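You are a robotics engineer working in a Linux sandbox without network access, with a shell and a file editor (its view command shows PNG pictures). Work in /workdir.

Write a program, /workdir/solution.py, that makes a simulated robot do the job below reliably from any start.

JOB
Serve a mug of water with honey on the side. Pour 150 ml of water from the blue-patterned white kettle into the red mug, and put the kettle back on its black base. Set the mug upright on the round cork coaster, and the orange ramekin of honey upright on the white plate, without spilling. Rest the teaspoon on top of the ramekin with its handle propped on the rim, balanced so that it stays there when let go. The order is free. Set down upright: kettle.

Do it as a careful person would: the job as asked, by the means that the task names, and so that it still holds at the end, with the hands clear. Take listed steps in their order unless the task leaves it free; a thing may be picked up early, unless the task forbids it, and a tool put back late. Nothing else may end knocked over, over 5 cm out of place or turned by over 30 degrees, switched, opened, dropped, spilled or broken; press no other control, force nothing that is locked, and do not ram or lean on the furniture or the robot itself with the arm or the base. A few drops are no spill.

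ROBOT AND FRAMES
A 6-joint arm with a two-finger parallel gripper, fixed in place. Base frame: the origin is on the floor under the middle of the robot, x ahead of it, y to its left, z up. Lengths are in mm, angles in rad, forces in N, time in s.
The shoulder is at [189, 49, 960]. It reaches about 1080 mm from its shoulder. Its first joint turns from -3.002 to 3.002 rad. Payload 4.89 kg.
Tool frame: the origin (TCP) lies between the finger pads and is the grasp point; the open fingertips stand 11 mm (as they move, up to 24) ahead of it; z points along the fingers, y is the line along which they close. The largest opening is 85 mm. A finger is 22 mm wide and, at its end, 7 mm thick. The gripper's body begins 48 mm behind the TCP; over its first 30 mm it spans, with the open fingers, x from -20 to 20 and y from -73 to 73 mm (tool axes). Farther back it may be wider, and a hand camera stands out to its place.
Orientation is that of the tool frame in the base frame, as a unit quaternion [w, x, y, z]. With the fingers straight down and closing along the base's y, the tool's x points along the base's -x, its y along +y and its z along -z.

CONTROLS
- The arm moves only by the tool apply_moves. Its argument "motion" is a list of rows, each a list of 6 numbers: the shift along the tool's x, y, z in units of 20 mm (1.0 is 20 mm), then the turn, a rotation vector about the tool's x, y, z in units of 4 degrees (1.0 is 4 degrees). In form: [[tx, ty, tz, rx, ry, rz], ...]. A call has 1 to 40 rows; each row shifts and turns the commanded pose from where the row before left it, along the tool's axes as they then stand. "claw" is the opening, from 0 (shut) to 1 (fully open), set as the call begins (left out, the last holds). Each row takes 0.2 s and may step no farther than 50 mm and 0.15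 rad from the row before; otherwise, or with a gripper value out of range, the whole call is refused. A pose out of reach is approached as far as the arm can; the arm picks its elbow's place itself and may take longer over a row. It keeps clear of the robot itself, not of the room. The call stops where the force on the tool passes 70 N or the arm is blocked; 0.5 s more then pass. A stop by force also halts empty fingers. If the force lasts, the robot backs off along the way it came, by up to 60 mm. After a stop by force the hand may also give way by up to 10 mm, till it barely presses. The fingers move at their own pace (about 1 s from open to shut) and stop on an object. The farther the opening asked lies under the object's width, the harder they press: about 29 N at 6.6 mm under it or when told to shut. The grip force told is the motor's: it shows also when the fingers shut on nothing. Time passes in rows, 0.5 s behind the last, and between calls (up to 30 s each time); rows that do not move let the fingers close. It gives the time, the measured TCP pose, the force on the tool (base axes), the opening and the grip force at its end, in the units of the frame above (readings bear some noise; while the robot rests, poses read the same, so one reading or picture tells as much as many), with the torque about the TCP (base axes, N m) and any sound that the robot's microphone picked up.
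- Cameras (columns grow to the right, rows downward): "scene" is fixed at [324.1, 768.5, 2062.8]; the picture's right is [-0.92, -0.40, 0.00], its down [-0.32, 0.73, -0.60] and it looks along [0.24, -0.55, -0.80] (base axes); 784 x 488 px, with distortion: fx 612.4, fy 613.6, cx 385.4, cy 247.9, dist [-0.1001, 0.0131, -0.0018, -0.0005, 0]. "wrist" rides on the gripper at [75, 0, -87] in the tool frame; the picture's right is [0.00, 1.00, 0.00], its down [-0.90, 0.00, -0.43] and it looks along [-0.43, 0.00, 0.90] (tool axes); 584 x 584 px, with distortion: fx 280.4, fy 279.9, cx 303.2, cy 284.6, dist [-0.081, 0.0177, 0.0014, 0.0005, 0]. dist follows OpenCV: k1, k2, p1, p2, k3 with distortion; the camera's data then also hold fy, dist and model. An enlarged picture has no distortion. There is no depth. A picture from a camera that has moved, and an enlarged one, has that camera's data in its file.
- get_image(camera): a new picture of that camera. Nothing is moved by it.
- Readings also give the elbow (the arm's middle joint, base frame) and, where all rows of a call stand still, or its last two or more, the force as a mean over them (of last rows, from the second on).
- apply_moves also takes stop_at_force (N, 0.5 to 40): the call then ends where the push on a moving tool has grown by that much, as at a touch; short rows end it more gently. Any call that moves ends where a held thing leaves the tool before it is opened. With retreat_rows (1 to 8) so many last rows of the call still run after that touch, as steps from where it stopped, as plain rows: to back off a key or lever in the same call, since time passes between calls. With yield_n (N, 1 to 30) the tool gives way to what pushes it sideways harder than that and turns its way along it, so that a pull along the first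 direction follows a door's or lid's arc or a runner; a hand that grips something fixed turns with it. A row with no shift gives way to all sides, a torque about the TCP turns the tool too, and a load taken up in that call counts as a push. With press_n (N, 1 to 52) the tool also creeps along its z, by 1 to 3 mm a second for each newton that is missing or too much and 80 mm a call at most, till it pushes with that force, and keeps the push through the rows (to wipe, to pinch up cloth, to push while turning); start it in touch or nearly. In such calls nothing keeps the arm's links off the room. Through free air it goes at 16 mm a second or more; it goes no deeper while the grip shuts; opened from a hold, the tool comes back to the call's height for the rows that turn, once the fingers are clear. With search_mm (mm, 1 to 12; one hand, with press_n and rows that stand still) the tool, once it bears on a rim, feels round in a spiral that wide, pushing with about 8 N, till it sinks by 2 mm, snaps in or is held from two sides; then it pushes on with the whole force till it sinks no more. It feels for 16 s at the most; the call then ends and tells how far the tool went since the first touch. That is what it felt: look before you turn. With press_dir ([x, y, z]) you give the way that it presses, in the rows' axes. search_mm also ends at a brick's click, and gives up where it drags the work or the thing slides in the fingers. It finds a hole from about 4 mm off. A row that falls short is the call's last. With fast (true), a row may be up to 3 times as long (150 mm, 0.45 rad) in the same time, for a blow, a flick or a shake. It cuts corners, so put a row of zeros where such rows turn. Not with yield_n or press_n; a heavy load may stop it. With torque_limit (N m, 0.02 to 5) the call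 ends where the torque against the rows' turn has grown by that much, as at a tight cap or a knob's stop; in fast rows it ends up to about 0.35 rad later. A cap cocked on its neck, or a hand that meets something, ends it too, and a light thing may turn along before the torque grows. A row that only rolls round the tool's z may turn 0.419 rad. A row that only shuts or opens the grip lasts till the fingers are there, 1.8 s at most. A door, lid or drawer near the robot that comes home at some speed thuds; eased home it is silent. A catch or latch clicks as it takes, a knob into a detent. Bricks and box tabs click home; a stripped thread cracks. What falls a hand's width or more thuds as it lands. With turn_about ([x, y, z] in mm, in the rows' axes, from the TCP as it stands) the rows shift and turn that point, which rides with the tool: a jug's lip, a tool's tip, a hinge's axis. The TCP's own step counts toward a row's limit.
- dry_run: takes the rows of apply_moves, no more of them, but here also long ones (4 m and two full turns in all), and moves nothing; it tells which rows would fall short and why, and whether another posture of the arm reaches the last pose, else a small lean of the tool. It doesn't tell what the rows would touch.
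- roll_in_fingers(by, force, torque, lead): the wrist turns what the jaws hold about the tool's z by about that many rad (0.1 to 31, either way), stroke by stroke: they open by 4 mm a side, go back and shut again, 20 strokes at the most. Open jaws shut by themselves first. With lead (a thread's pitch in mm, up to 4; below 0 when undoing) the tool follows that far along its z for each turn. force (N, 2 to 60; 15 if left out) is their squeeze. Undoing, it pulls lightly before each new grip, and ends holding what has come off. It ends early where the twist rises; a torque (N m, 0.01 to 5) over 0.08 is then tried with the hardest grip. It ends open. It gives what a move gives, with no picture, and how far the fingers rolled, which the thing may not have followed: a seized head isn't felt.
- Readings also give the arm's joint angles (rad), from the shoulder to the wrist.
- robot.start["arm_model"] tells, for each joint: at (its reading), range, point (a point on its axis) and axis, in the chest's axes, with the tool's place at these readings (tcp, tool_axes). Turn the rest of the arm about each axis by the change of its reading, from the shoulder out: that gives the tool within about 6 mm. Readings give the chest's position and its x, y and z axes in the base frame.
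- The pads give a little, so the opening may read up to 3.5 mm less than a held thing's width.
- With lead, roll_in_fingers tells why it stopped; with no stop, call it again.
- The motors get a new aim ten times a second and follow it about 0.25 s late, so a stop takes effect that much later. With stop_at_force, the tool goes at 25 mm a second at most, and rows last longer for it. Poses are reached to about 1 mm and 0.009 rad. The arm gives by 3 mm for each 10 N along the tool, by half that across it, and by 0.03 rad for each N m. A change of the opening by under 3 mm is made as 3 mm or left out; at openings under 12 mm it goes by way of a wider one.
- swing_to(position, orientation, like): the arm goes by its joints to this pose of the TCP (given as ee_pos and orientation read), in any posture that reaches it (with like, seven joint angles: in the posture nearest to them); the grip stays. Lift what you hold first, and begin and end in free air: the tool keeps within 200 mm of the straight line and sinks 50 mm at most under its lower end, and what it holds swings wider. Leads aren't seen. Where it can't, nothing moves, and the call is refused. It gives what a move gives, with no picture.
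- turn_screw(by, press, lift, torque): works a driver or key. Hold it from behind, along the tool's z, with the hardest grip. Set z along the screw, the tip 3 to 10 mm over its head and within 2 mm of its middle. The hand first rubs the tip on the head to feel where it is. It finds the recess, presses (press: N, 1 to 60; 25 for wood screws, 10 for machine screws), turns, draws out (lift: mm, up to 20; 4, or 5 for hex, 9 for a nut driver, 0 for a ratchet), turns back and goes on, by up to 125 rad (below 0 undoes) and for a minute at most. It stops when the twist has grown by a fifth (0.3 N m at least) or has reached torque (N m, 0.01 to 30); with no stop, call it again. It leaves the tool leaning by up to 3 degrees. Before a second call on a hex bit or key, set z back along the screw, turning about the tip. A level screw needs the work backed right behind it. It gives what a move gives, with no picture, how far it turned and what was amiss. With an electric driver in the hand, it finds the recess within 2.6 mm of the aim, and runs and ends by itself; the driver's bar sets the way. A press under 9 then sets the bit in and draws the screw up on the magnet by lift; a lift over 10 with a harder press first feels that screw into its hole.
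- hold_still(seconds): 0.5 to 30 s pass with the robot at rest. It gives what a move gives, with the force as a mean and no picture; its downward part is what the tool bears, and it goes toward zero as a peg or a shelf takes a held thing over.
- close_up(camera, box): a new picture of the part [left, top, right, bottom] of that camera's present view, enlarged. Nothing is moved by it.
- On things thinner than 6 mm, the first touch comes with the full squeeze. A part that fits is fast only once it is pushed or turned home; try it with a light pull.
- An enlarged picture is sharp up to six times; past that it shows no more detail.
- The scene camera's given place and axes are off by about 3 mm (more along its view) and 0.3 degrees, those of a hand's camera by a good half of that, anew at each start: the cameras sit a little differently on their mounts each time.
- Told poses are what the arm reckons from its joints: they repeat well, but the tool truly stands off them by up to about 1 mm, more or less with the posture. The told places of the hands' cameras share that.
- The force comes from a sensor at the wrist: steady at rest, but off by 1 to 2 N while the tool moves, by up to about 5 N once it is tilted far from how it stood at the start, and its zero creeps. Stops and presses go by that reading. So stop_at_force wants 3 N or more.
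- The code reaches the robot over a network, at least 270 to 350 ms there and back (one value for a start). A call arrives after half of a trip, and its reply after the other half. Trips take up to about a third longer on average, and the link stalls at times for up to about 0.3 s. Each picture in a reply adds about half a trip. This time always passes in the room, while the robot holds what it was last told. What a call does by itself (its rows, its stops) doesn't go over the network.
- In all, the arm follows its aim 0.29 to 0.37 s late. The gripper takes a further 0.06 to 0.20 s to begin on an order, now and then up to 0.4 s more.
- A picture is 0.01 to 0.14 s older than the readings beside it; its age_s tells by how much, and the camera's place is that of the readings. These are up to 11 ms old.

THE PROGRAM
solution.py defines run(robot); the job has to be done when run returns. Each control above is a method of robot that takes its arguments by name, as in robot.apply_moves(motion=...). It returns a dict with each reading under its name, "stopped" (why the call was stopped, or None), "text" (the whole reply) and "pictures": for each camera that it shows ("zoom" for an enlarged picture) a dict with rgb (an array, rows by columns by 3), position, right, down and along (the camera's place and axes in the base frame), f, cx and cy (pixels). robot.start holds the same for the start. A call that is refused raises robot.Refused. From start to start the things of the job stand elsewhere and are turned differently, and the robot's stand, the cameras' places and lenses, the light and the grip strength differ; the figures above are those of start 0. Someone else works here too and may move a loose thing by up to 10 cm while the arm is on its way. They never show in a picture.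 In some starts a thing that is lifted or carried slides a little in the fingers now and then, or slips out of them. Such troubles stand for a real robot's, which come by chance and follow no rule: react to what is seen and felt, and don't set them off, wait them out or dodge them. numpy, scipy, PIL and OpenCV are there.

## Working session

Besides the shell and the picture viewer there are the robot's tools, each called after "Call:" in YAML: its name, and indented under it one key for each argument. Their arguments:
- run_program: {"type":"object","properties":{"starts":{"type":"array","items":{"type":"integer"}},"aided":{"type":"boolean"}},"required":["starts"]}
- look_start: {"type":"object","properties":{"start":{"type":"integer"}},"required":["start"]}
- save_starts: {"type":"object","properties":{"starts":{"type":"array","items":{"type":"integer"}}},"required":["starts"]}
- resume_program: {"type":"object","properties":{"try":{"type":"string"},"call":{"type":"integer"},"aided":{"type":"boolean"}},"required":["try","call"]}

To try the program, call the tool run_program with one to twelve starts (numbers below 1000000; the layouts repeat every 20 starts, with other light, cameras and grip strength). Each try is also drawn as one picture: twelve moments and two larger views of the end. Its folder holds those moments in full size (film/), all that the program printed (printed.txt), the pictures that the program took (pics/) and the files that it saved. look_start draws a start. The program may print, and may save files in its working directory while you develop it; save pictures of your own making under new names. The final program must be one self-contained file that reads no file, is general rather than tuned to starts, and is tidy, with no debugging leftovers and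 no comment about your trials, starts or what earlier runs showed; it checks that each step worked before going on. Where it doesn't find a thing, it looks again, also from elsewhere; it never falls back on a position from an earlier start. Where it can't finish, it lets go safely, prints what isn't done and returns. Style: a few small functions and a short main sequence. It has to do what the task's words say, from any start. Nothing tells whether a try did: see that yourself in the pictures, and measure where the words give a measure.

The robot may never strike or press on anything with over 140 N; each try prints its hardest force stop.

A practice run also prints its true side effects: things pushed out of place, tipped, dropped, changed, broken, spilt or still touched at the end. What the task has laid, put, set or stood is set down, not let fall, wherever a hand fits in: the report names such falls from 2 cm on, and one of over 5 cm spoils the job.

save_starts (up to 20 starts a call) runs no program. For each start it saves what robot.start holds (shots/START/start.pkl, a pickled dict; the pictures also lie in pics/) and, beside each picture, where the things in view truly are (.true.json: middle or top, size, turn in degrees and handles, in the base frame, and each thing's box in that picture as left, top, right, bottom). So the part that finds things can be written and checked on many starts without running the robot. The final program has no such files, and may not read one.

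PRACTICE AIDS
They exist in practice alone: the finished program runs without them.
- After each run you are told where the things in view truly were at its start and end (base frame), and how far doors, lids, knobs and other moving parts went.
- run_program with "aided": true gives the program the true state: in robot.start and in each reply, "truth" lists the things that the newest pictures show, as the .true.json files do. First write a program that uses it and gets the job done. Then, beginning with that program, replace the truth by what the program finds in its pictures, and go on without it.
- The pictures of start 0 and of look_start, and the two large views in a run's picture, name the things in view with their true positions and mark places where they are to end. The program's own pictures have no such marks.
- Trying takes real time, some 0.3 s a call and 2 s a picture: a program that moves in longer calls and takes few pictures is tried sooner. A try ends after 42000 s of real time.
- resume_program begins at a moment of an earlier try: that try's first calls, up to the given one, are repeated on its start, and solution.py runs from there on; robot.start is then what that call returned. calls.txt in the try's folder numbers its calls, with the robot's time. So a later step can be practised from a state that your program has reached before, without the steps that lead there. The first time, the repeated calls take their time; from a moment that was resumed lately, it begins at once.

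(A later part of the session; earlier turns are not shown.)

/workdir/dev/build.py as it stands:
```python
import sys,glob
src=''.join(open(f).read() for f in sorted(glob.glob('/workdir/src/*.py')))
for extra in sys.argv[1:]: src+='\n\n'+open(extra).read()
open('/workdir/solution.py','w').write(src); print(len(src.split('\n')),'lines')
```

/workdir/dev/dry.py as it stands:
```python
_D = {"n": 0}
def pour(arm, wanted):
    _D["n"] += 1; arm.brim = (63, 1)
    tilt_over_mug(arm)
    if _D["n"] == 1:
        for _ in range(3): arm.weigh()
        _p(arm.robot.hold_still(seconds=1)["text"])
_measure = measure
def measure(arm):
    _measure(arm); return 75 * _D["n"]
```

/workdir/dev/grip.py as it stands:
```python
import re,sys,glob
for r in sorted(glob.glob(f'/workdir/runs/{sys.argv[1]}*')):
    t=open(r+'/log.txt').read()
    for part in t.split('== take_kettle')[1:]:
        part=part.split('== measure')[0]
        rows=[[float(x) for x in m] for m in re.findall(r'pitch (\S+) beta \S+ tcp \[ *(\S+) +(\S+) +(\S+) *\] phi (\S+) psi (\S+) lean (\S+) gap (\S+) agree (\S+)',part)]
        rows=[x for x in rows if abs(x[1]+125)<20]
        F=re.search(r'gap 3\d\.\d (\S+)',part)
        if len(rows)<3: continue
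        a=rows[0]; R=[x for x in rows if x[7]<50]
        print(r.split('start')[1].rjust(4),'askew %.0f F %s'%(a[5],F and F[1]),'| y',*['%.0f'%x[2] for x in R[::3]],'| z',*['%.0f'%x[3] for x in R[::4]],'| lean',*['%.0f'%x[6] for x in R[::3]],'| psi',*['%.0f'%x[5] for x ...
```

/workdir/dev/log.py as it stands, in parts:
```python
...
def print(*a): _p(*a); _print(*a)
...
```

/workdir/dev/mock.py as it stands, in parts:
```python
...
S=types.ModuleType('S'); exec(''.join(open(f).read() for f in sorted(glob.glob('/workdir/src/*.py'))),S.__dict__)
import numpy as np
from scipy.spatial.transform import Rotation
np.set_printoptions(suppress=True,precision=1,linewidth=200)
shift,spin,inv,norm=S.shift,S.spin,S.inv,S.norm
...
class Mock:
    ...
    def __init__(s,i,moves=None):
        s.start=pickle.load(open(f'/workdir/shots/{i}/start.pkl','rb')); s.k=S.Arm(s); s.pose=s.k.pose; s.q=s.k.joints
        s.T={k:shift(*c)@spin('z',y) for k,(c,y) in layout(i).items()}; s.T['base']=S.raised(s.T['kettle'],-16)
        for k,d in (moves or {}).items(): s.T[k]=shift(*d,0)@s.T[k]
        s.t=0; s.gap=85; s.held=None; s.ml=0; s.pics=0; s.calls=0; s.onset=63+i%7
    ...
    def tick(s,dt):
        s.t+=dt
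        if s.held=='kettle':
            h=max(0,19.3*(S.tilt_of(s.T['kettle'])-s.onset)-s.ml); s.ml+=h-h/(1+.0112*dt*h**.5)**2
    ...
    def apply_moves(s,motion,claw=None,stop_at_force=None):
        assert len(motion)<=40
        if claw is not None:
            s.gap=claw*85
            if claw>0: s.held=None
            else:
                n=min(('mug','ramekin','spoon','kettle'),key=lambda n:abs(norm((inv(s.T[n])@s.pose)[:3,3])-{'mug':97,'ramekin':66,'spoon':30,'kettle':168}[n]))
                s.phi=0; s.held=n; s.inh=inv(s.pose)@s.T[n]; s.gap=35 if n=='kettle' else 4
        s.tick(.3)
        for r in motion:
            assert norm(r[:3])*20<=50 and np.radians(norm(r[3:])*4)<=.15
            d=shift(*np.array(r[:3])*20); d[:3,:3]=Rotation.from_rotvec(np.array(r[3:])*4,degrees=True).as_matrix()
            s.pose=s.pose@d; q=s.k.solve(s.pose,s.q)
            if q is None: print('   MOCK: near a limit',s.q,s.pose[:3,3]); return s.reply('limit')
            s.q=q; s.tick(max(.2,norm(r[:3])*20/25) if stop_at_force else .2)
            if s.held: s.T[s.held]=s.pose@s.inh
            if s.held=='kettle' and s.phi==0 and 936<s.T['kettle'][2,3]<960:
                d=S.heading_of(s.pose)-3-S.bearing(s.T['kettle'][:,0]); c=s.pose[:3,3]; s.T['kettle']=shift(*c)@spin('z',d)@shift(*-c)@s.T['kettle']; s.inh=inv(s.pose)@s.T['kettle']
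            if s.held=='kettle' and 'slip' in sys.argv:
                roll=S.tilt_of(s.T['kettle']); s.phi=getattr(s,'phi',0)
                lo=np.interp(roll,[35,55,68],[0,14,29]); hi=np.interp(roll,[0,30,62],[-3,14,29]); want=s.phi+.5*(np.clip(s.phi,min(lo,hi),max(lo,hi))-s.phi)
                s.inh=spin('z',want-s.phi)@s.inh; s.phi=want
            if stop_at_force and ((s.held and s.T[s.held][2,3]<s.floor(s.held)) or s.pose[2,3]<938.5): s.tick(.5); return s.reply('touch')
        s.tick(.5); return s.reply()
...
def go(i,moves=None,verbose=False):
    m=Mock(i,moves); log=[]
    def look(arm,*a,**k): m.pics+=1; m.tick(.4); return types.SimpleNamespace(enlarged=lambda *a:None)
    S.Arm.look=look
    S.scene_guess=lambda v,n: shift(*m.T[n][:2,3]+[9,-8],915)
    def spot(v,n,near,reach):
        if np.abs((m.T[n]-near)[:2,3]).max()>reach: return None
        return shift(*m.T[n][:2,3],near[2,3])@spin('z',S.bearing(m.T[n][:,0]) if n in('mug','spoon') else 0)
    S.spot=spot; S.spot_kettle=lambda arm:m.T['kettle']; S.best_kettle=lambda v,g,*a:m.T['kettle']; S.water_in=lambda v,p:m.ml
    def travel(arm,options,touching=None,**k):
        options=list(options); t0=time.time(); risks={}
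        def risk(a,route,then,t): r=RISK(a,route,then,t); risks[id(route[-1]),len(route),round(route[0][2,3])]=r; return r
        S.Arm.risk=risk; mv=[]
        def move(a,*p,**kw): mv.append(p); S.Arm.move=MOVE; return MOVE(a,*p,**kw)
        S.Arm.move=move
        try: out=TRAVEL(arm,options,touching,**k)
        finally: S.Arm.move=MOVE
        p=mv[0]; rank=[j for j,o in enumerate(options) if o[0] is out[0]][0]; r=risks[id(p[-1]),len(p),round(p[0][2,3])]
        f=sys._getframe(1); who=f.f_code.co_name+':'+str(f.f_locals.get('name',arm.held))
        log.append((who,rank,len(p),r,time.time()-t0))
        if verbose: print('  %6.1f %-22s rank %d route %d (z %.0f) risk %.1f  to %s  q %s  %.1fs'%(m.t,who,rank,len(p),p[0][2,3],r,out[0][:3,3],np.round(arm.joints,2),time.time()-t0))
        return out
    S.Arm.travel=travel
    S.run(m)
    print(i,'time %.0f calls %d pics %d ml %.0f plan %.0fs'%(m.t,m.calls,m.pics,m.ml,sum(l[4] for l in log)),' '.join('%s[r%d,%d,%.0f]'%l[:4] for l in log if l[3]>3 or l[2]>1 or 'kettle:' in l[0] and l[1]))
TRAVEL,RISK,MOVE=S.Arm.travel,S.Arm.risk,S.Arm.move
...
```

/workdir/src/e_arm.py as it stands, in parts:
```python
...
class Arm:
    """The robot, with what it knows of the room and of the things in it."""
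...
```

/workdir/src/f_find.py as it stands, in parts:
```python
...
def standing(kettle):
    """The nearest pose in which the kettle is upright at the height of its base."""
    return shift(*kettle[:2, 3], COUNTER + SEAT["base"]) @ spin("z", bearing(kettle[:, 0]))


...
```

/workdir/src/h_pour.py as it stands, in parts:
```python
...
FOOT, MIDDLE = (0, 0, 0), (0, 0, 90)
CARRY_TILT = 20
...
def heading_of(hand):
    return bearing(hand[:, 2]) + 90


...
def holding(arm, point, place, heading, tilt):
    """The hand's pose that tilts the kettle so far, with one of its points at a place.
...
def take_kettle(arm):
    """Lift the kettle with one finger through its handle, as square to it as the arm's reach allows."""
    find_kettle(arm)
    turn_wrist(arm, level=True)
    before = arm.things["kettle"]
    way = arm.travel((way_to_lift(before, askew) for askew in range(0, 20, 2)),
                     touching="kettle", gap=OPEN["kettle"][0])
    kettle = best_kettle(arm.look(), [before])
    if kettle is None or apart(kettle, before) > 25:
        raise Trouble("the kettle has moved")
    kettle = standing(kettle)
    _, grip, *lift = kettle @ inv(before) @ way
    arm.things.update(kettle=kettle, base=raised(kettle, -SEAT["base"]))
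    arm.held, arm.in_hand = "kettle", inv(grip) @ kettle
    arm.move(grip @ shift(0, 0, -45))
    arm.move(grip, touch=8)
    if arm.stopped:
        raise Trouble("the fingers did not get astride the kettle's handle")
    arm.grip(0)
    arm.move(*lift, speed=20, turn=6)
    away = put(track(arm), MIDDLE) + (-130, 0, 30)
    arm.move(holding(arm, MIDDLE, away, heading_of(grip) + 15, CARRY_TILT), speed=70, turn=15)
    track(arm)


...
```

```bash
cd /workdir; python3 - <<'E'
s=open('dev/mock.py').read()
s=s.replace("import numpy as np\n","S2=types.ModuleType('S2'); exec(''.join(open(f).read() for f in sorted(glob.glob('/workdir/src/*.py'))).replace('joints[2] > 0.3','joints[2] > 0.05'),S2.__dict__)\nimport numpy as np\n",1)
s=s.replace("s.k=S.Arm(s);","s.k=S2.Arm(s); s.least=(9,'');").replace("s.q=q; s.tick(","s.q=q; s.least=min(s.least,(round(q[2],2),sys._getframe(2).f_code.co_name)); s.tick(").replace("print(i,'time","print(i,m.least,'time")
open('dev/mock.py','w').write(s)
E
time python3 dev/mock.py 4 5 7 9 12 14 15 16 19 10 slip | uniq -c | cut -c1-230
```

```text
      1 Done
      1 4 (np.float64(0.31), 'take_kettle') time 364 calls 153 pics 81 ml 143 plan 4s take_kettle:None[r3,1,0] peek:mug[r0,3,0] return_kettle:kettle[r2,1,0] take_kettle:None[r1,1,0] return_kettle:kettle[r1,1,0]
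      1 Done
      1 5 (np.float64(0.19), 'take_kettle') time 368 calls 157 pics 83 ml 147 plan 3s take_kettle:None[r3,1,0] peek:mug[r0,3,0] return_kettle:kettle[r2,1,0]
      1 Done
      1 7 (np.float64(0.32), 'take_kettle') time 268 calls 118 pics 54 ml 143 plan 3s take_kettle:None[r3,1,0] peek:mug[r0,3,0] return_kettle:kettle[r2,1,0]
      1 Done
      1 9 (np.float64(0.19), 'take_kettle') time 380 calls 159 pics 83 ml 143 plan 3s take_kettle:None[r3,1,0] peek:mug[r0,3,0] return_kettle:kettle[r2,1,0] withdraw:None[r0,1,9]
      1 Done
      1 12 (np.float64(0.2), 'take_kettle') time 385 calls 158 pics 83 ml 147 plan 5s take_kettle:None[r3,1,0] peek:mug[r0,3,0] peek:base[r0,3,0] return_kettle:kettle[r2,1,0] peek:mug[r0,3,0]
      1 Done
      1 14 (np.float64(0.3), 'move') time 272 calls 118 pics 54 ml 145 plan 5s take_kettle:None[r6,1,0] peek:mug[r0,3,0] return_kettle:kettle[r4,1,0]
      1 Done
      1 15 (np.float64(0.29), 'take_kettle') time 270 calls 119 pics 54 ml 144 plan 4s take_kettle:None[r5,1,0] peek:mug[r0,3,0] return_kettle:kettle[r4,1,0]
      1 Done
      1 16 (np.float64(0.19), 'take_kettle') time 370 calls 158 pics 82 ml 143 plan 4s take_kettle:None[r3,1,0] peek:mug[r0,3,0] return_kettle:kettle[r2,1,0]
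      1 Done
      1 19 (np.float64(0.29), 'take_kettle') time 363 calls 157 pics 83 ml 148 plan 4s take_kettle:None[r5,1,0] peek:mug[r0,3,0] return_kettle:kettle[r4,1,0]
      1 Done
      1 10 (np.float64(0.23), 'take_kettle') time 382 calls 161 pics 84 ml 142 plan 4s take_kettle:None[r1,1,0] peek:mug[r0,3,0] take_kettle:None[r1,1,0] peek:mug[r0,3,0] return_kettle:kettle[r2,1,0]
real	0m43.495s
user	0m42.992s
sys	0m0.148s
```

```bash
cd /workdir; python3 - <<'E'
def sub(f,a,b):
    s=open(f).read(); assert s.count(a)==1,(f,a,s.count(a)); open(f,'w').write(s.replace(a,b))
sub('src/h_pour.py',"""    arm.move(holding(arm, MIDDLE, away, heading_of(grip) + 15, CARRY_TILT), speed=70, turn=15)
""","""    arm.move(shift(-30, 0, 0) @ arm.pose, holding(arm, MIDDLE, away, heading_of(grip) + 15, CARRY_TILT),
             speed=70, turn=15)
""")
sub('dev/mock.py',"round(q[2],2)","round(float(q[2]),2)")
E
time python3 dev/mock.py 5 9 12 14 16 10 slip | uniq -c | cut -c1-230; python3 dev/build.py dev/log.py dev/dry.py
```

```text
      1 Done
      1 5 (0.19, 'take_kettle') time 368 calls 157 pics 83 ml 147 plan 3s take_kettle:None[r3,1,0] peek:mug[r0,3,0] return_kettle:kettle[r2,1,0]
      1 Done
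      1 9 (0.19, 'take_kettle') time 381 calls 159 pics 83 ml 143 plan 4s take_kettle:None[r3,1,0] peek:mug[r0,3,0] return_kettle:kettle[r2,1,0] withdraw:None[r0,1,9]
      1 Done
      1 12 (0.2, 'take_kettle') time 387 calls 158 pics 83 ml 147 plan 5s take_kettle:None[r3,1,0] peek:mug[r0,3,0] peek:base[r0,3,0] return_kettle:kettle[r2,1,0] peek:mug[r0,3,0]
      1 Done
      1 14 (0.3, 'move') time 273 calls 118 pics 54 ml 145 plan 5s take_kettle:None[r6,1,0] peek:mug[r0,3,0] return_kettle:kettle[r4,1,0]
      1 Done
      1 16 (0.19, 'take_kettle') time 371 calls 158 pics 82 ml 143 plan 4s take_kettle:None[r3,1,0] peek:mug[r0,3,0] return_kettle:kettle[r2,1,0]
      1 Done
      1 10 (0.23, 'take_kettle') time 385 calls 161 pics 84 ml 142 plan 4s take_kettle:None[r1,1,0] peek:mug[r0,3,0] take_kettle:None[r1,1,0] peek:mug[r0,3,0] return_kettle:kettle[r2,1,0]
1140 lines
real	0m27.405s
user	0m27.188s
sys	0m0.100s
```

```bash
cd /workdir; python3 - <<'E'
def sub(f,a,b):
    s=open(f).read(); assert s.count(a)==1,(f,a,s.count(a)); open(f,'w').write(s.replace(a,b))
sub('src/h_pour.py',"""    arm.move(shift(-30, 0, 0) @ arm.pose, holding(arm, MIDDLE, away, heading_of(grip) + 15, CARRY_TILT),
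             speed=70, turn=15)
""","""    arm.move(holding(arm, MIDDLE, away, heading_of(grip) + 15, CARRY_TILT), speed=70, turn=15)
""")
sub('dev/mock.py',"            if claw>0: s.held=None","            if claw>0: s.held=None; s.T['kettle']=S.standing(s.T['kettle'])")
E
time python3 dev/mock.py 5 9 12 14 16 10 slip | uniq -c | cut -c1-230; python3 dev/build.py dev/log.py dev/dry.py
```

```text
      1 Done
      1 5 (0.3, 'move') time 368 calls 157 pics 83 ml 147 plan 2s take_kettle:None[r3,1,0] peek:mug[r0,3,0] return_kettle:kettle[r2,1,0] take_kettle:None[r1,1,0]
      1 Done
      1 9 (0.32, 'move') time 380 calls 159 pics 83 ml 143 plan 3s take_kettle:None[r3,1,0] peek:mug[r0,3,0] return_kettle:kettle[r2,1,0] take_kettle:None[r1,1,0] withdraw:None[r0,1,9]
      1 Done
      1 12 (0.32, 'move') time 384 calls 157 pics 82 ml 147 plan 4s take_kettle:None[r3,1,0] peek:mug[r0,3,0] peek:base[r0,3,0] return_kettle:kettle[r2,1,0] take_kettle:None[r1,1,0] peek:mug[r0,3,0]
      1 Done
      1 14 (0.3, 'move') time 272 calls 118 pics 54 ml 145 plan 5s take_kettle:None[r6,1,0] peek:mug[r0,3,0] return_kettle:kettle[r4,1,0]
      1 Done
      1 16 (0.32, 'move') time 370 calls 158 pics 82 ml 143 plan 4s take_kettle:None[r3,1,0] peek:mug[r0,3,0] return_kettle:kettle[r2,1,0] take_kettle:None[r1,1,0]
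      1 Done
      1 10 (0.34, 'move') time 384 calls 161 pics 84 ml 142 plan 3s take_kettle:None[r1,1,0] peek:mug[r0,3,0] take_kettle:None[r2,1,0] peek:mug[r0,3,0] return_kettle:kettle[r2,1,0]
1139 lines
real	0m23.626s
user	0m23.748s
sys	0m0.058s
```

Call:
run_program:
  starts: [12,7,19,16,2,10]
  aided: true

```text
start 12: the program ran to its end; ended at 433 s after 225 calls; force stops 0; side effects: none; picture: runs/019_start12/film.png
truly, at the start (base frame, mm): ceramic kettle middle [1099.0, -39.0, 1020.0], turned -143.0 degrees; mug middle [953.0, 268.0, 962.0], turned -76.0 degrees; cork coaster middle [557.0, 62.0, 918.0], turned -111.0 degrees; ramekin middle [819.0, -62.0, 936.0], turned -12.0 degrees; side plate middle [705.0, -398.0, 927.0], turned -90.0 degrees; teaspoon middle [479.0, -201.0, 919.0], turned 162.0 degrees
truly, at the end (base frame, mm): ceramic kettle middle [1099.0, -39.0, 1020.0], turned -136.0 degrees; mug middle [559.0, 44.0, 968.0], turned -91.0 degrees; cork coaster middle [557.0, 62.0, 918.0], turned -111.0 degrees; ramekin middle [702.0, -402.0, 941.0], turned -36.0 degrees; side plate middle [705.0, -398.0, 927.0], turned -90.0 degrees; teaspoon middle [693.0, -408.0, 965.0], turned -62.0 degrees; cake fork middle [502.0, 177.0, 919.0], turned -45.0 degrees
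truly, parts that move: kettle lid turns from 0 (shut) to 82 (open) degrees: -0 at the start, -0 to -0 on the way, -0 at the end; faucet spout turns from -35 (shut) to 70 (open) degrees: 0 at the start, 0 to 0 on the way, 0 at the end; sink light switch turns from 0 (shut) to 40 (open) degrees: 40 at the start, 40 to 40 on the way, 40 at the end; kettle switch turns from 0 (shut) to 14 (open) degrees: -0 at the start, -0 to -0 on the way, 0 at the end
Done

start 7: the program ran to its end; ended at 430 s after 222 calls; force stops 0; side effects: none; picture: runs/019_start7/film.png
truly, at the start (base frame, mm): ceramic kettle middle [1099.0, -40.0, 1020.0], turned -143.0 degrees; mug middle [854.0, 227.0, 962.0], turned 104.0 degrees; cork coaster middle [673.0, 6.0, 918.0], turned -171.0 degrees; ramekin middle [547.0, -1.0, 936.0], turned 128.0 degrees; side plate middle [667.0, -334.0, 927.0], turned 52.0 degrees; teaspoon middle [449.0, -214.0, 919.0], turned 22.0 degrees; faucet spout middle [428.0, -722.0, 1248.0], turned to 0.0 degrees (shut -35.0, open 70.0)
truly, at the end (base frame, mm): ceramic kettle middle [1102.0, -41.0, 1020.0], turned -132.0 degrees; mug middle [673.0, 24.0, 967.0], turned 94.0 degrees; cork coaster middle [673.0, 6.0, 918.0], turned -171.0 degrees; ramekin middle [664.0, -336.0, 941.0], turned 98.0 degrees; side plate middle [667.0, -334.0, 927.0], turned 52.0 degrees; teaspoon middle [666.0, -346.0, 965.0], turned 1.0 degrees; cake fork middle [502.0, 177.0, 919.0], turned -45.0 degrees
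truly, parts that move: faucet spout turns from -35 (shut) to 70 (open) degrees: 0 at the start, 0 to 0 on the way, 0 at the end; kettle lid turns from 0 (shut) to 82 (open) degrees: -0 at the start, -0 to -0 on the way, -0 at the end; sink light switch turns from 0 (shut) to 40 (open) degrees: 40 at the start, 40 to 40 on the way, 40 at the end
Done

start 19: the program ran to its end; ended at 433 s after 244 calls; force stops 0; side effects: none; picture: runs/019_start19/film.png
truly, at the start (base frame, mm): ceramic kettle middle [1099.0, 31.0, 1020.0], turned -143.0 degrees; mug middle [908.0, 285.0, 962.0], turned 134.0 degrees; cork coaster middle [566.0, 76.0, 918.0], turned -144.0 degrees; ramekin middle [847.0, 132.0, 936.0], turned -160.0 degrees; side plate middle [706.0, -58.0, 927.0], turned -105.0 degrees; teaspoon middle [464.0, -117.0, 919.0], turned 72.0 degrees
truly, at the end (base frame, mm): ceramic kettle middle [1097.0, 32.0, 1020.0], turned -135.0 degrees; mug middle [555.0, 92.0, 968.0], turned 118.0 degrees; cork coaster middle [566.0, 76.0, 918.0], turned -144.0 degrees; ramekin middle [705.0, -59.0, 941.0], turned -178.0 degrees; side plate middle [706.0, -58.0, 927.0], turned -105.0 degrees; teaspoon middle [715.0, -65.0, 965.0], turned 55.0 degrees; cake fork middle [502.0, 248.0, 919.0], turned -45.0 degrees
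truly, parts that move: kettle lid turns from 0 (shut) to 82 (open) degrees: -0 at the start, -0 to -0 on the way, -0 at the end; sink light switch turns from 0 (shut) to 40 (open) degrees: 40 at the start, 40 to 40 on the way, 40 at the end; kettle switch turns from 0 (shut) to 14 (open) degrees: -0 at the start, -0 to -0 on the way, 0 at the end
Done

start 16: the program ran to its end; ended at 406 s after 217 calls; force stops 0; side effects: none; picture: runs/019_start16/film.png
truly, at the start (base frame, mm): ceramic kettle middle [1099.0, -39.0, 1020.0], turned -143.0 degrees; mug middle [867.0, 172.0, 962.0], turned 90.0 degrees; cork coaster middle [675.0, 197.0, 918.0], turned -39.0 degrees; ramekin middle [739.0, 81.0, 936.0], turned -18.0 degrees; side plate middle [776.0, -363.0, 927.0], turned -39.0 degrees; teaspoon middle [570.0, -202.0, 919.0], turned 60.0 degrees
truly, at the end (base frame, mm): ceramic kettle middle [1101.0, -41.0, 1020.0], turned -131.0 degrees; mug middle [669.0, 214.0, 967.0], turned 104.0 degrees; cork coaster middle [675.0, 197.0, 918.0], turned -39.0 degrees; ramekin middle [776.0, -362.0, 941.0], turned -25.0 degrees; side plate middle [776.0, -363.0, 927.0], turned -39.0 degrees; teaspoon middle [785.0, -356.0, 965.0], turned 123.0 degrees; cake fork middle [502.0, 177.0, 919.0], turned -45.0 degrees
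truly, parts that move: kettle lid turns from 0 (shut) to 82 (open) degrees: -0 at the start, -0 to -0 on the way, -0 at the end; sink light switch turns from 0 (shut) to 40 (open) degrees: 40 at the start, 40 to 40 on the way, 40 at the end; kettle switch turns from 0 (shut) to 14 (open) degrees: -0 at the start, -0 to -0 on the way, -0 at the end; pan drawer slides from 0 (shut) to 450 (open) mm: 0 at the start, 0 to 0 on the way, 0 at the end
Done

start 2: the program ran to its end; ended at 422 s after 228 calls; force stops 0; side effects: none; picture: runs/019_start2/film.png
truly, at the start (base frame, mm): ceramic kettle middle [1064.0, -4.0, 1020.0], turned -143.0 degrees; mug middle [739.0, 342.0, 962.0], turned 26.0 degrees; cork coaster middle [542.0, 3.0, 918.0], turned 44.0 degrees; ramekin middle [713.0, 144.0, 936.0], turned -50.0 degrees; side plate middle [698.0, -387.0, 927.0], turned 38.0 degrees; teaspoon middle [680.0, -206.0, 919.0], turned -61.0 degrees; cake fork middle [467.0, 212.0, 919.0], turned -45.0 degrees
truly, at the end (base frame, mm): ceramic kettle middle [1064.0, -4.0, 1020.0], turned -144.0 degrees; mug middle [558.0, 7.0, 968.0], turned 0.0 degrees; cork coaster middle [542.0, 3.0, 918.0], turned 44.0 degrees; ramekin middle [696.0, -387.0, 941.0], turned -41.0 degrees; side plate middle [698.0, -387.0, 927.0], turned 38.0 degrees; teaspoon middle [686.0, -391.0, 965.0], turned -61.0 degrees; cake fork middle [467.0, 212.0, 919.0], turned -45.0 degrees
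truly, parts that move: sink light switch turns from 0 (shut) to 40 (open) degrees: 40 at the start, 40 to 40 on the way, 40 at the end; kettle lid turns from 0 (shut) to 82 (open) degrees: -0 at the start, -0 to -0 on the way, -0 at the end; faucet spout turns from -35 (shut) to 70 (open) degrees: 0 at the start, 0 to 0 on the way, 0 at the end
Trouble: the arm fell short: stopped in row 7: the held thing left the tool; the commanded pose is now the measured one
Done

start 10: the program ran to its end; ended at 420 s after 224 calls; force stops 0; side effects: none; picture: runs/019_start10/film.png
truly, at the start (base frame, mm): ceramic kettle middle [1064.0, 67.0, 1020.0], turned -143.0 degrees; mug middle [775.0, 251.0, 962.0], turned 156.0 degrees; cork coaster middle [590.0, 216.0, 918.0], turned 43.0 degrees; ramekin middle [492.0, -58.0, 936.0], turned 92.0 degrees; side plate middle [692.0, -290.0, 927.0], turned 83.0 degrees; teaspoon middle [734.0, -106.0, 919.0], turned 33.0 degrees; cake fork middle [467.0, 283.0, 919.0], turned -45.0 degrees
truly, at the end (base frame, mm): ceramic kettle middle [1066.0, 66.0, 1020.0], turned -138.0 degrees; mug middle [575.0, 223.0, 967.0], turned 160.0 degrees; cork coaster middle [590.0, 217.0, 918.0], turned 43.0 degrees; ramekin middle [693.0, -293.0, 941.0], turned 108.0 degrees; side plate middle [692.0, -290.0, 927.0], turned 83.0 degrees; teaspoon middle [703.0, -287.0, 965.0], turned 125.0 degrees; cake fork middle [467.0, 283.0, 919.0], turned -45.0 degrees
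truly, parts that move: kettle lid turns from 0 (shut) to 82 (open) degrees: -0 at the start, -0 to -0 on the way, -0 at the end; sink light switch turns from 0 (shut) to 40 (open) degrees: 40 at the start, 40 to 40 on the way, 40 at the end; kettle switch turns from 0 (shut) to 14 (open) degrees: -0 at the start, -0 to -0 on the way, 0 at the end
Done
```

```bash
cd /workdir && ls && wc -l src/* && ls runs | tail -20 && cat src/h_pour.py src/z_main.py
```

```text
dev
pics
runs
shots
solution.py
src
src_old1
src_old2
start0
tmp
  104 src/a_geometry.py
  134 src/b_vision.py
   39 src/c_spoon.py
   86 src/d_kettle_vision.py
  166 src/e_arm.py
  104 src/f_find.py
  132 src/g_carry.py
  227 src/h_pour.py
   63 src/z_main.py
 1055 total
016_start116
016_start118
016_start119
017_start0
017_start12
017_start14
017_start16
017_start18
017_start19
017_start2
017_start3
017_start5
017_start7
018_start0
019_start10
019_start12
019_start16
019_start19
019_start2
019_start7


# ---------------------------------------------------------------- the kettle
# It hangs from its handle like a pendulum, so the fingers stay level, and the camera tells how it sits in them.

PAST_KETTLE = np.array([-0.534, 0.413, 0.738])      # a line of sight of the hand's camera that stays free
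POUR_HEADINGS = (105, 90, 120, 75, 135, 60, 45)
FOOT, MIDDLE = (0, 0, 0), (0, 0, 90)
CARRY_TILT = 20
HEADS = np.arange(-300.0, 300.0)        # how many ml may stand above the spout's lip
ML_PER_DEGREE = 19.3                    # what tilting adds to that


def turn_wrist(arm, level):
    """Take the posture for a level hand, or that for a hand that points down."""
    if (arm.joints[4] < 0) != level:
        down = arm.solve(HUB, arm.zero)
        flipped = np.r_[down[:3], down[3] - np.pi / 2, -0.5, 0.8]
        arm.travel([[arm.links(down if level else flipped)[0]]])
        arm.swing(flipped if level else down)


def level_hand(heading, roll, dip=0):
    """A hand that comes from the left of a kettle with this heading of its spout."""
    return spin("z", heading) @ spin("x", dip) @ spin("y", roll) @ spin("x", 90) @ spin("z", 180)


def heading_of(hand):
    return bearing(hand[:, 2]) + 90


def pitch_of(kettle):
    return bearing([kettle[2, 2], -kettle[2, 0]])


def holding(arm, point, place, heading, tilt):
    """The hand's pose that tilts the kettle so far, with one of its points at a place.

    Near upright, the kettle swings aside like a door; the fingers then dip or rise to bring it back.
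    """
    up = arm.in_hand[:3, 2]
    dip = np.clip(-np.degrees(up[2] + 0.3 * arm.in_hand[2, 0]), -9, 9) * ramp(tilt, 45, 20)
    hand = level_hand(heading, bearing([-up[1], up[0]]) + tilt, dip)
    return shift(*(place - put(hand @ arm.in_hand, point))) @ hand


def track(arm):
    """Look how the kettle sits in the hand, for it swings and turns in the fingers."""
    view, pivot = arm.look(), inv(arm.in_hand)[:3, 3]
    for swings in ((0, 8, -8), (18, -18, 30, -30)):
        guesses = [nudged(arm.pose @ arm.in_hand, pivot, (0, 0, 0, swing, tilt, swing))
                   for tilt, swing in product((0, -12, 12, -24, 24), swings)]
        kettle = best_kettle(view, guesses, pivot, (2, 2, 4, 6, 8, 6))
        if kettle is not None and arm.gripping:
            arm.in_hand = inv(arm.pose) @ kettle
            return kettle
    raise Trouble("the kettle is not in the hand")


def way_to_lift(kettle, askew):
    """The hand's poses before the handle, astride it, with the kettle off its base, and above that.

    A hand that is askew also dips at first, so that the kettle hangs straight once it has swung into line.
    """
    grip, level = (kettle @ shift(-122, 0, 116) @ level_hand(askew, 55, dip) @ shift(0, 0, -6)
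                   for dip in (0.45 * askew, 0))
    return [grip @ shift(0, 0, -90), grip, raised(grip, 22), raised(level, 45)]


def take_kettle(arm):
    """Lift the kettle with one finger through its handle, as square to it as the arm's reach allows."""
    find_kettle(arm)
    turn_wrist(arm, level=True)
    before = arm.things["kettle"]
    way = arm.travel((way_to_lift(before, askew) for askew in range(0, 20, 2)),
                     touching="kettle", gap=OPEN["kettle"][0])
    kettle = best_kettle(arm.look(), [before])
    if kettle is None or apart(kettle, before) > 25:
        raise Trouble("the kettle has moved")
    kettle = standing(kettle)
    _, grip, *lift = kettle @ inv(before) @ way
    arm.things.update(kettle=kettle, base=raised(kettle, -SEAT["base"]))
    arm.held, arm.in_hand = "kettle", inv(grip) @ kettle
    arm.move(grip @ shift(0, 0, -45))
    arm.move(grip, touch=8)
    if arm.stopped:
        raise Trouble("the fingers did not get astride the kettle's handle")
    arm.grip(0)
    arm.move(*lift, speed=20, turn=6)
    away = put(track(arm), MIDDLE) + (-130, 0, 30)
    arm.move(holding(arm, MIDDLE, away, heading_of(grip) + 15, CARRY_TILT), speed=70, turn=15)
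    track(arm)


def peek(arm, name, headings, tilt, height):
    """Look past the held kettle whether a thing is still in its place, and follow it if it is not."""
    def hand_for(heading):
        hand = holding(arm, FOOT, np.zeros(3), heading, tilt)
        ray, top = hand[:3, :3] @ PAST_KETTLE, put(before, (0, 0, SIZE[name][1]))
        return shift(*(top + ray * height / ray[2] - put(hand, CAMERA))) @ hand

    for _ in range(3):
        before = arm.things[name]
        arm.travel(([hand_for(heading)] for heading in headings), speed=90, turn=15)
        track(arm)
        now = spot(arm.look(), name, before, 130)
        if now is None or apart(now, before) < 10:
            return now is not None
        arm.things[name] = shift(*(now - before)[:3, 3]) @ before
    return False


def pouring(arm, heading, tilt):
    """The hand's pose for the tilted kettle, with its spout as low over the mug as its body allows."""
    height = 93 + np.interp(tilt, [20, 45, 55, 62, 70, 75], [190, 135, 80, 32, 16, 12])
    place = arm.things["mug"][:3, 3] + put(spin("z", heading), (-14, 0, height))
    return holding(arm, SPOUT, place, heading, tilt)


def tilt_over_mug(arm):
    """Bring the spout over the mug and tilt till the water is nearly at its lip; the spout's heading."""
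    if not peek(arm, "mug", POUR_HEADINGS, CARRY_TILT, 225):
        raise Trouble("the mug is not in its place")
    start, *_ = arm.travel(([pouring(arm, heading, tilt) for tilt in (CARRY_TILT, 45, 62, 80, 105)]
                            for heading in POUR_HEADINGS), touching="mug", speed=90, turn=15)
    heading, dry = heading_of(start), arm.brim[0] - arm.brim[1] - 2
    for _ in range(20):
        tilt = pitch_of(track(arm))
        if tilt > dry - 2:
            break
        arm.move(pouring(arm, heading, min(tilt + (18 if tilt < 35 else 9), dry)), speed=70, turn=15)
    mug = spot(arm.look("scene"), "mug", arm.things["mug"], 110)
    if mug is not None and apart(mug, arm.things["mug"]) > 28:
        raise Trouble("the mug has moved")
    return heading


def head_left(seconds):
    """What is left of each head after a time, as the water runs over the lip as over a weir."""
    return HEADS / (1 + 0.0112 * seconds * np.maximum(HEADS, 0) ** 0.5) ** 2


def let_run(arm, pose, wanted):
    """Tilt to a pose and rest till the mug has the wanted water or the flow ebbs.

    The scale's zero jumps with every move, so only the loss of weight at rest is of use.
    It tells what head the move has made, and so how much will have run when the next move takes effect.
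    """
    arm.move(pose, speed=70, turn=15)
    start, before = arm.time - 0.4, arm.water
    first_load, first_time = arm.weigh()
    tilt = pitch_of(track(arm))
    belief = bell(tilt - HEADS / ML_PER_DEGREE - arm.brim[0], np.hypot(arm.brim[1], 0.7)) + 1e-4
    while True:
        load, time = arm.weigh()
        odds = belief * bell(first_load - load - head_left(first_time - start) + head_left(time - start), 5.5)
        odds, left = odds / odds.sum(), head_left(time - start + 1.4)
        head = odds @ left
        arm.water = before + odds @ HEADS - head
        arm.brim = tilt - head / ML_PER_DEGREE, np.sqrt(odds @ (left - head) ** 2) / ML_PER_DEGREE
        if arm.water + head / 10 > wanted or head < 16:
            return


def pour(arm, wanted):
    """Tilt the kettle in a few steps till the mug has about this much water."""
    heading = tilt_over_mug(arm)
    for _ in range(12):
        tilt = pitch_of(arm.pose @ arm.in_hand)
        aim = arm.brim[0] - arm.brim[1] + min(wanted - arm.water + 18, 130) / ML_PER_DEGREE
        let_run(arm, pouring(arm, heading, np.clip(aim, tilt + 0.5, tilt + 7)), wanted)
        if arm.water > wanted - 6 or tilt > 100:
            return


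def right_kettle(arm):
    """Tilt the kettle back around its middle, a little higher than it is, till it is seen to be upright."""
    kettle = arm.pose @ arm.in_hand
    middle = put(kettle, MIDDLE) + (0, 0, 20)
    for _ in range(9):
        if pitch_of(kettle) < 3:
            return
        arm.move(holding(arm, MIDDLE, middle, heading_of(arm.pose), max(-2, pitch_of(kettle) - 25)), speed=90, turn=20)
        kettle = track(arm)


def return_kettle(arm):
    right_kettle(arm)
    turn = bearing(arm.things["kettle"][:, 0])
    peek(arm, "base", turn + np.array([50, 65, 35, 80]), 0, 215)
    home = put(arm.things["base"], (0, 0, SEAT["base"]))
    over, _ = arm.travel(([holding(arm, FOOT, home + (0, 0, rise), turn + askew, 0) for rise in (40, 0)]
                          for askew in range(0, 25, 4)), speed=80, turn=12)
    track(arm)
    for _ in range(5):
        arm.move(holding(arm, FOOT, home + (0, 0, 20), heading_of(over), 0), speed=40, turn=10)
        kettle = track(arm)
        if norm(kettle[:2, 3] - home[:2]) < 2.5 and abs(pitch_of(kettle)) < 1.5:
            break
    set_down(arm, shift(*(home - kettle[:3, 3])) @ arm.pose, force=10)
    kettle = best_kettle(arm.look(), [standing(kettle)])
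    if kettle is None or tilt_of(kettle) > 2.5 or norm(kettle[:3, 3] - home) > 8:
        raise Trouble("the kettle does not stand on its base")
    turn_wrist(arm, level=False)


def measure(arm):
    """Look into the mug from the side; how many ml it holds, or 0 if too few to see."""
    mug = arm.things["mug"]
    view = look_at(arm, "mug", mug, slant=32).enlarged(put(mug, (0, 0, 70)), 65)
    mug = spot(view, "mug", mug, 8)
    if mug is None:
        raise Trouble("the mug has moved")
    return water_in(view, mug)


def serve_water(arm):
    """Pour by the scale, rather too little than too much, and make up for what the level shows to be missing."""
    bring_mug(arm)
    for _ in range(5):
        arm.water = measure(arm) or arm.water
        if arm.water > WANTED_ML - 10:
            return
        take_kettle(arm)
        pour(arm, arm.water + 0.87 * (WANTED_ML - arm.water))
        return_kettle(arm)
    raise Trouble("the mug does not fill")


# ---------------------------------------------------------------- the job

def let_go(arm):
    """Put back whatever is in the hand, and draw the hand away."""
    if arm.held == "kettle" and arm.gripping:
        return_kettle(arm)
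    elif arm.held and arm.gripping:
        down = arm.things[arm.held] @ inv(arm.in_hand)
        arm.travel([[raised(down, CARRY_HEIGHT[arm.held])]], speed=120)
        set_down(arm, down)
    elif arm.held:
        arm.things[arm.held] = shift(*(arm.pose @ arm.in_hand)[:2, 3], COUNTER)
        release(arm)
    turn_wrist(arm, level=False)


def put_down_here(arm):
    set_down(arm, raised(arm.pose, COUNTER - (arm.pose @ arm.in_hand)[2, 3]), force=10)


def works(arm, step, *names):
    try:
        step(arm, *names)
    except (Trouble, arm.robot.Refused) as trouble:
        print(f"Trouble: {trouble}")
        return False
    return True


def attempt(arm, step, *names):
    """Do a step, freeing the hand and starting anew if it goes wrong; whether it got done."""
    for _ in range(4):
        if works(arm, step, *names):
            return True
        if not any(works(arm, let_go) for _ in range(3)) and arm.held and not works(arm, put_down_here):
            break
    return False


def survey(arm):
    view = View(arm.robot.start["pictures"]["scene"])
    arm.things = {name: scene_guess(view, name) for name in ("mug", "ramekin", "coaster", "plate")}
    find_kettle(arm)
    find(arm, "mug")


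def withdraw(arm):
    arm.travel([[HUB]])


def run(robot):
    arm = Arm(robot)
    if not attempt(arm, survey):
        print("Not done: the whole job")
        return
    attempt(arm, serve, "ramekin", "plate")
    done = {"water in the mug, kettle on its base": not arm.held and attempt(arm, serve_water)}
    for name, support in (("mug", "coaster"), ("ramekin", "plate"), ("spoon", "ramekin")):
        done[f"{name} on the {support}"] = not arm.held and attempt(arm, serve, name, support)
    attempt(arm, withdraw)
    print("Done" if all(done.values()) else "Not done: " + "; ".join(part for part in done if not done[part]))
```

```bash
cd /workdir && python3 dev/grip.py 019 2>&1 | tail -60; cat dev/log.py; cat dev/dry.py; cat dev/build.py
```

```text
  10 askew 3 F agree | y 7 6 8 8 8 7 | z 115 105 100 96 94 | lean -0 0 -1 1 1 1 | psi -0 0 -2 -2 -0 1 | phi 55 50 71 48 42 | a 0.93
  10 askew 1 F 30.0 | y 7 7 8 8 8 8 | z 115 110 107 103 100 | lean -0 1 0 1 2 1 | psi -1 0 -2 -3 1 -2 | phi 55 53 71 52 46 | a 0.92
  12 askew 8 F agree | y 6 6 6 7 8 6 6 | z 114 110 112 112 105 105 | lean -1 -2 -3 -3 -3 -4 -5 | psi 2 -0 0 1 -1 -2 -3 | phi 50 47 63 66 46 45 | a 0.88
  12 askew 4 F 21.7 | y 6 6 6 7 8 6 6 | z 115 112 106 97 93 90 | lean -1 -0 -1 -1 -0 -0 -2 | psi 1 -0 0 -1 -1 -1 -1 | phi 51 48 64 60 41 35 | a 0.91
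  16 askew 5 F agree | y 6 6 7 7 6 6 | z 112 110 109 105 | lean -0 0 -0 -1 -0 -1 | psi 1 0 0 0 -0 -0 | phi 52 51 68 51 | a 0.89
  16 askew 1 F 24.1 | y 7 7 8 9 9 8 6 | z 113 111 109 105 102 | lean 0 0 -0 0 0 -1 0 | psi 1 0 -1 -1 -0 -4 1 | phi 53 51 68 56 46 | a 0.90
  19 askew 10 F agree | y 8 8 9 8 9 8 | z 114 104 100 99 | lean -0 -2 -1 -1 -0 -2 | psi 3 -1 -0 -0 3 -2 | phi 56 60 70 57 | a 0.94
  19 askew 6 F 44.1 | y 7 8 8 8 8 9 8 8 | z 115 112 109 107 106 104 | lean -0 -1 -1 1 -1 -1 -2 -3 | psi 2 -0 0 0 -0 -2 -2 -2 | phi 59 64 79 70 61 57 | a 0.94
   2 askew 0 F 24.9 | y 6 7 6 7 7 6 | z 113 112 106 100 98 | lean -0 0 0 0 1 0 | psi -0 -1 -0 -1 0 1 | phi 52 51 68 48 42 | a 0.87
   2 askew 1 F 24.7 | y 6 5 6 6 7 5 5 | z 112 111 105 100 98 | lean -1 1 0 0 0 2 -0 | psi -1 1 0 -0 -1 4 1 | phi 51 51 69 48 43 | a 0.90
   7 askew 9 F agree | y 6 5 5 7 7 6 5 | z 111 110 111 111 106 | lean -1 -2 -3 -5 -6 -7 -8 | psi 3 -1 2 3 2 -2 -2 | phi 41 41 59 65 46 | a 0.89
   7 askew 5 F 21.4 | y 6 6 7 8 8 6 6 | z 114 113 115 112 107 106 | lean -0 0 -1 -0 -1 -1 -2 | psi 1 2 -1 -0 -0 -1 -1 | phi 51 50 66 56 44 44 | a 0.85
# ======== development wrapper ========
import time as _time; _T0 = _time.time()
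import pickle as _pk, sys as _sys, traceback as _tb
np.set_printoptions(suppress=True, precision=1, linewidth=220)
_L = {"calls": [], "t": 0.0, "truth": {}, "states": {}, "views": [], "arm": None}
_NAME = {'mug': 'mug', 'ramekin': 'ramekin', 'coaster': 'cork coaster', 'plate': 'side plate', 'spoon': 'teaspoon', 'kettle': 'ceramic kettle', 'base': 'kettle base'}
_F = open("log.txt", "w")
def _p(*a): _print("%3d %5.1f" % (len(_L["calls"]), _L["t"]), *a, file=_F, flush=True)
_print = print
def print(*a): _p(*a); _print(*a)
def _truth(r):
    t = r.get("truth")
    if t is not None and r.get("pictures"):
        t = t["things"] if isinstance(t, dict) else t
        _L["truth"] = {x["name"]: x for x in t}
class _Robot:
    def __init__(s, robot): s.r = robot; s.start = robot.start; s.Refused = robot.Refused; _truth(s.start)
    def __getattr__(s, name):
        def call(**kw):
            a = _L["arm"]
            if a is not None: _L["states"][len(_L["calls"])] = {k: (dict(v) if k == "things" else v) for k, v in a.__dict__.items() if k != "robot"}
            r = getattr(s.r, name)(**kw); _L["t"] = r.get("time", _L["t"]); _truth(r)
            _L["calls"].append((name, kw, {k: ({c: {x: y for x, y in p.items() if x != "rgb"} for c, p in v.items()} if k == "pictures" else v) for k, v in r.items()}))
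            snd = [l for l in r["text"].split("\n") if "sound" in l or "hear" in l]
            if r.get("stopped") or snd or "stop_at_force" in kw or kw.get("claw") == 0:
                _p("   ", name, "STOP" if r.get("stopped") else "", str(r.get("stopped"))[:150], r.get("ee_pos"), "F", r.get("force"), "gap", r.get("finger_gap"), r.get("finger_force"), snd)
            return r
        return call
def _tr(name, pose):
    t = _L["truth"].get(_NAME.get(name))
    if t is None or pose is None: return "" if t is None else "truth %s" % t["centre"]
    if name == "kettle": return "err c %s h %s tilt %s" % (put(pose, [-6.5, 0, 89]) - t["centre"], put(pose, [-125.6, 0, 115]) - t["handles"][0], t["tilt"])
    c = np.array(t["centre"], float); c[2] = t["foot_top_z"][0]; yaw = t["yaw"] + 90 * (name == "spoon")
    if name == "mug": c[:2] -= 19.5 * np.array([np.cos(np.radians(yaw)), np.sin(np.radians(yaw))])
    return "err %s" % (pose[:3, 3] - c) + (" dyaw %.1f" % ((bearing(pose[:, 0]) - yaw + 180) % 360 - 180) if name in ("mug", "spoon") else "") + " tilt %s" % t["tilt"]
def _wrap(name, show, owner=None):
    f = getattr(owner, name) if owner else globals()[name]
    def g(*a, **k):
        out = f(*a, **k); show(out, *a, **k); return out
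    setattr(owner, name, g) if owner else globals().__setitem__(name, g)
def _enter(name):
    f = globals()[name]
    def g(*a, **k):
        _p("==", name, "wall %d" % (_time.time() - _T0), [x if isinstance(x, str) else round(float(x), 1) for x in a[1:] if isinstance(x, (str, float, int))]); return f(*a, **k)
    globals()[name] = g
_wrap("best_circle", lambda o, *a: _L.__setitem__("score", o[1])); _wrap("best_spoon", lambda o, *a: (_L.__setitem__("score", o[1]), _p("   spoon", a[2], "%.2f" % o[1], _tr("spoon", o[0]))))
def _spot(o, view, name, near, reach):
    _L["views"].append((len(_L["calls"]), name, near, reach, view.grey, o, _L["score"]))
    _p("spot", name, reach, "score %.2f" % _L["score"], None if o is None else o[:3, 3], _tr(name, o))
_wrap("spot", _spot)
def _kettle(o, view, guesses, *more):
    a = _L["arm"]
    if o is None: return _p("kettle None", len(coloured_rays(view)[0]), _tr("kettle", None))
    h = inv(o) @ a.pose; rays, _, pale = coloured_rays(view)
    _p("kettle", o[:3, 3], "tilt %.1f pitch %.1f beta %.1f" % (tilt_of(o), pitch_of(o), (bearing(o[:, 1]) - 90) % 360), "tcp", h[:3, 3], "phi %.1f psi %.1f lean %.1f" % (np.degrees(np.arctan2(h[2, 0], -h[2, 1])), bearing(h[:, 2]) + 90, -np.degrees(np.arcsin(h[2, 2]))),
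       "gap", _L["gap"], "agree %.2f" % (np.sum(off_pattern(o, view.eye, rays) < .7) / (len(rays) + np.sum(off_pattern(o, view.eye, pale[norm(np.cross(pale, put(o, [0, 0, 90]) - view.eye), axis=1) < 140]) < -.3))), _tr("kettle", o))
_wrap("best_kettle", _kettle)
_wrap("note", lambda o, a, r: _L.update(gap=r["finger_gap"], arm=a if hasattr(a, "in_hand") else _L["arm"]), Arm)
_wrap("water_in", lambda o, v, m: _p("WATER %.1f" % o, "view %.1f" % np.degrees(np.arcsin((v.eye[2] - m[2, 3] - 93) / norm(v.eye - put(m, [0, 0, 93]))))))
_wrap("weigh", lambda o, a: _p("      load %.1f" % o[0], "roll %.2f" % bearing([-a.pose[2, 1], a.pose[2, 0]]), "water %.1f brim %.2f %.2f" % (a.water, *a.brim)), Arm)
_wrap("let_run", lambda o, a, p, n: _p("run %.1f of %.1f" % (a.water, n), "brim %.2f %.2f" % a.brim))
_wrap("spot_kettle", lambda o, a: _p("spot_kettle", None if o is None else (o[:3, 3], round(bearing(o[:, 0]), 1))))
_wrap("lies_on", lambda o, a, n, s: _p("lies_on", n, s, o))
for _n in ("serve", "pick_up", "carry_to", "set_down", "bring_mug", "take_kettle", "peek", "measure", "pour", "tilt_over_mug", "right_kettle", "return_kettle"): _enter(_n)
_run = run
def run(robot):
    try: globals().get("_main", _run)(_Robot(robot))
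    except Exception: print(_tb.format_exc())
    _L.pop("arm"); _pk.dump(_L, open("log.pkl", "wb"))
_D = {"n": 0}
def pour(arm, wanted):
    _D["n"] += 1; arm.brim = (63, 1)
    tilt_over_mug(arm)
    if _D["n"] == 1:
        for _ in range(3): arm.weigh()
        _p(arm.robot.hold_still(seconds=1)["text"])
_measure = measure
def measure(arm):
    _measure(arm); return 75 * _D["n"]
import sys,glob
src=''.join(open(f).read() for f in sorted(glob.glob('/workdir/src/*.py')))
for extra in sys.argv[1:]: src+='\n\n'+open(extra).read()
open('/workdir/solution.py','w').write(src); print(len(src.split('\n')),'lines')
```

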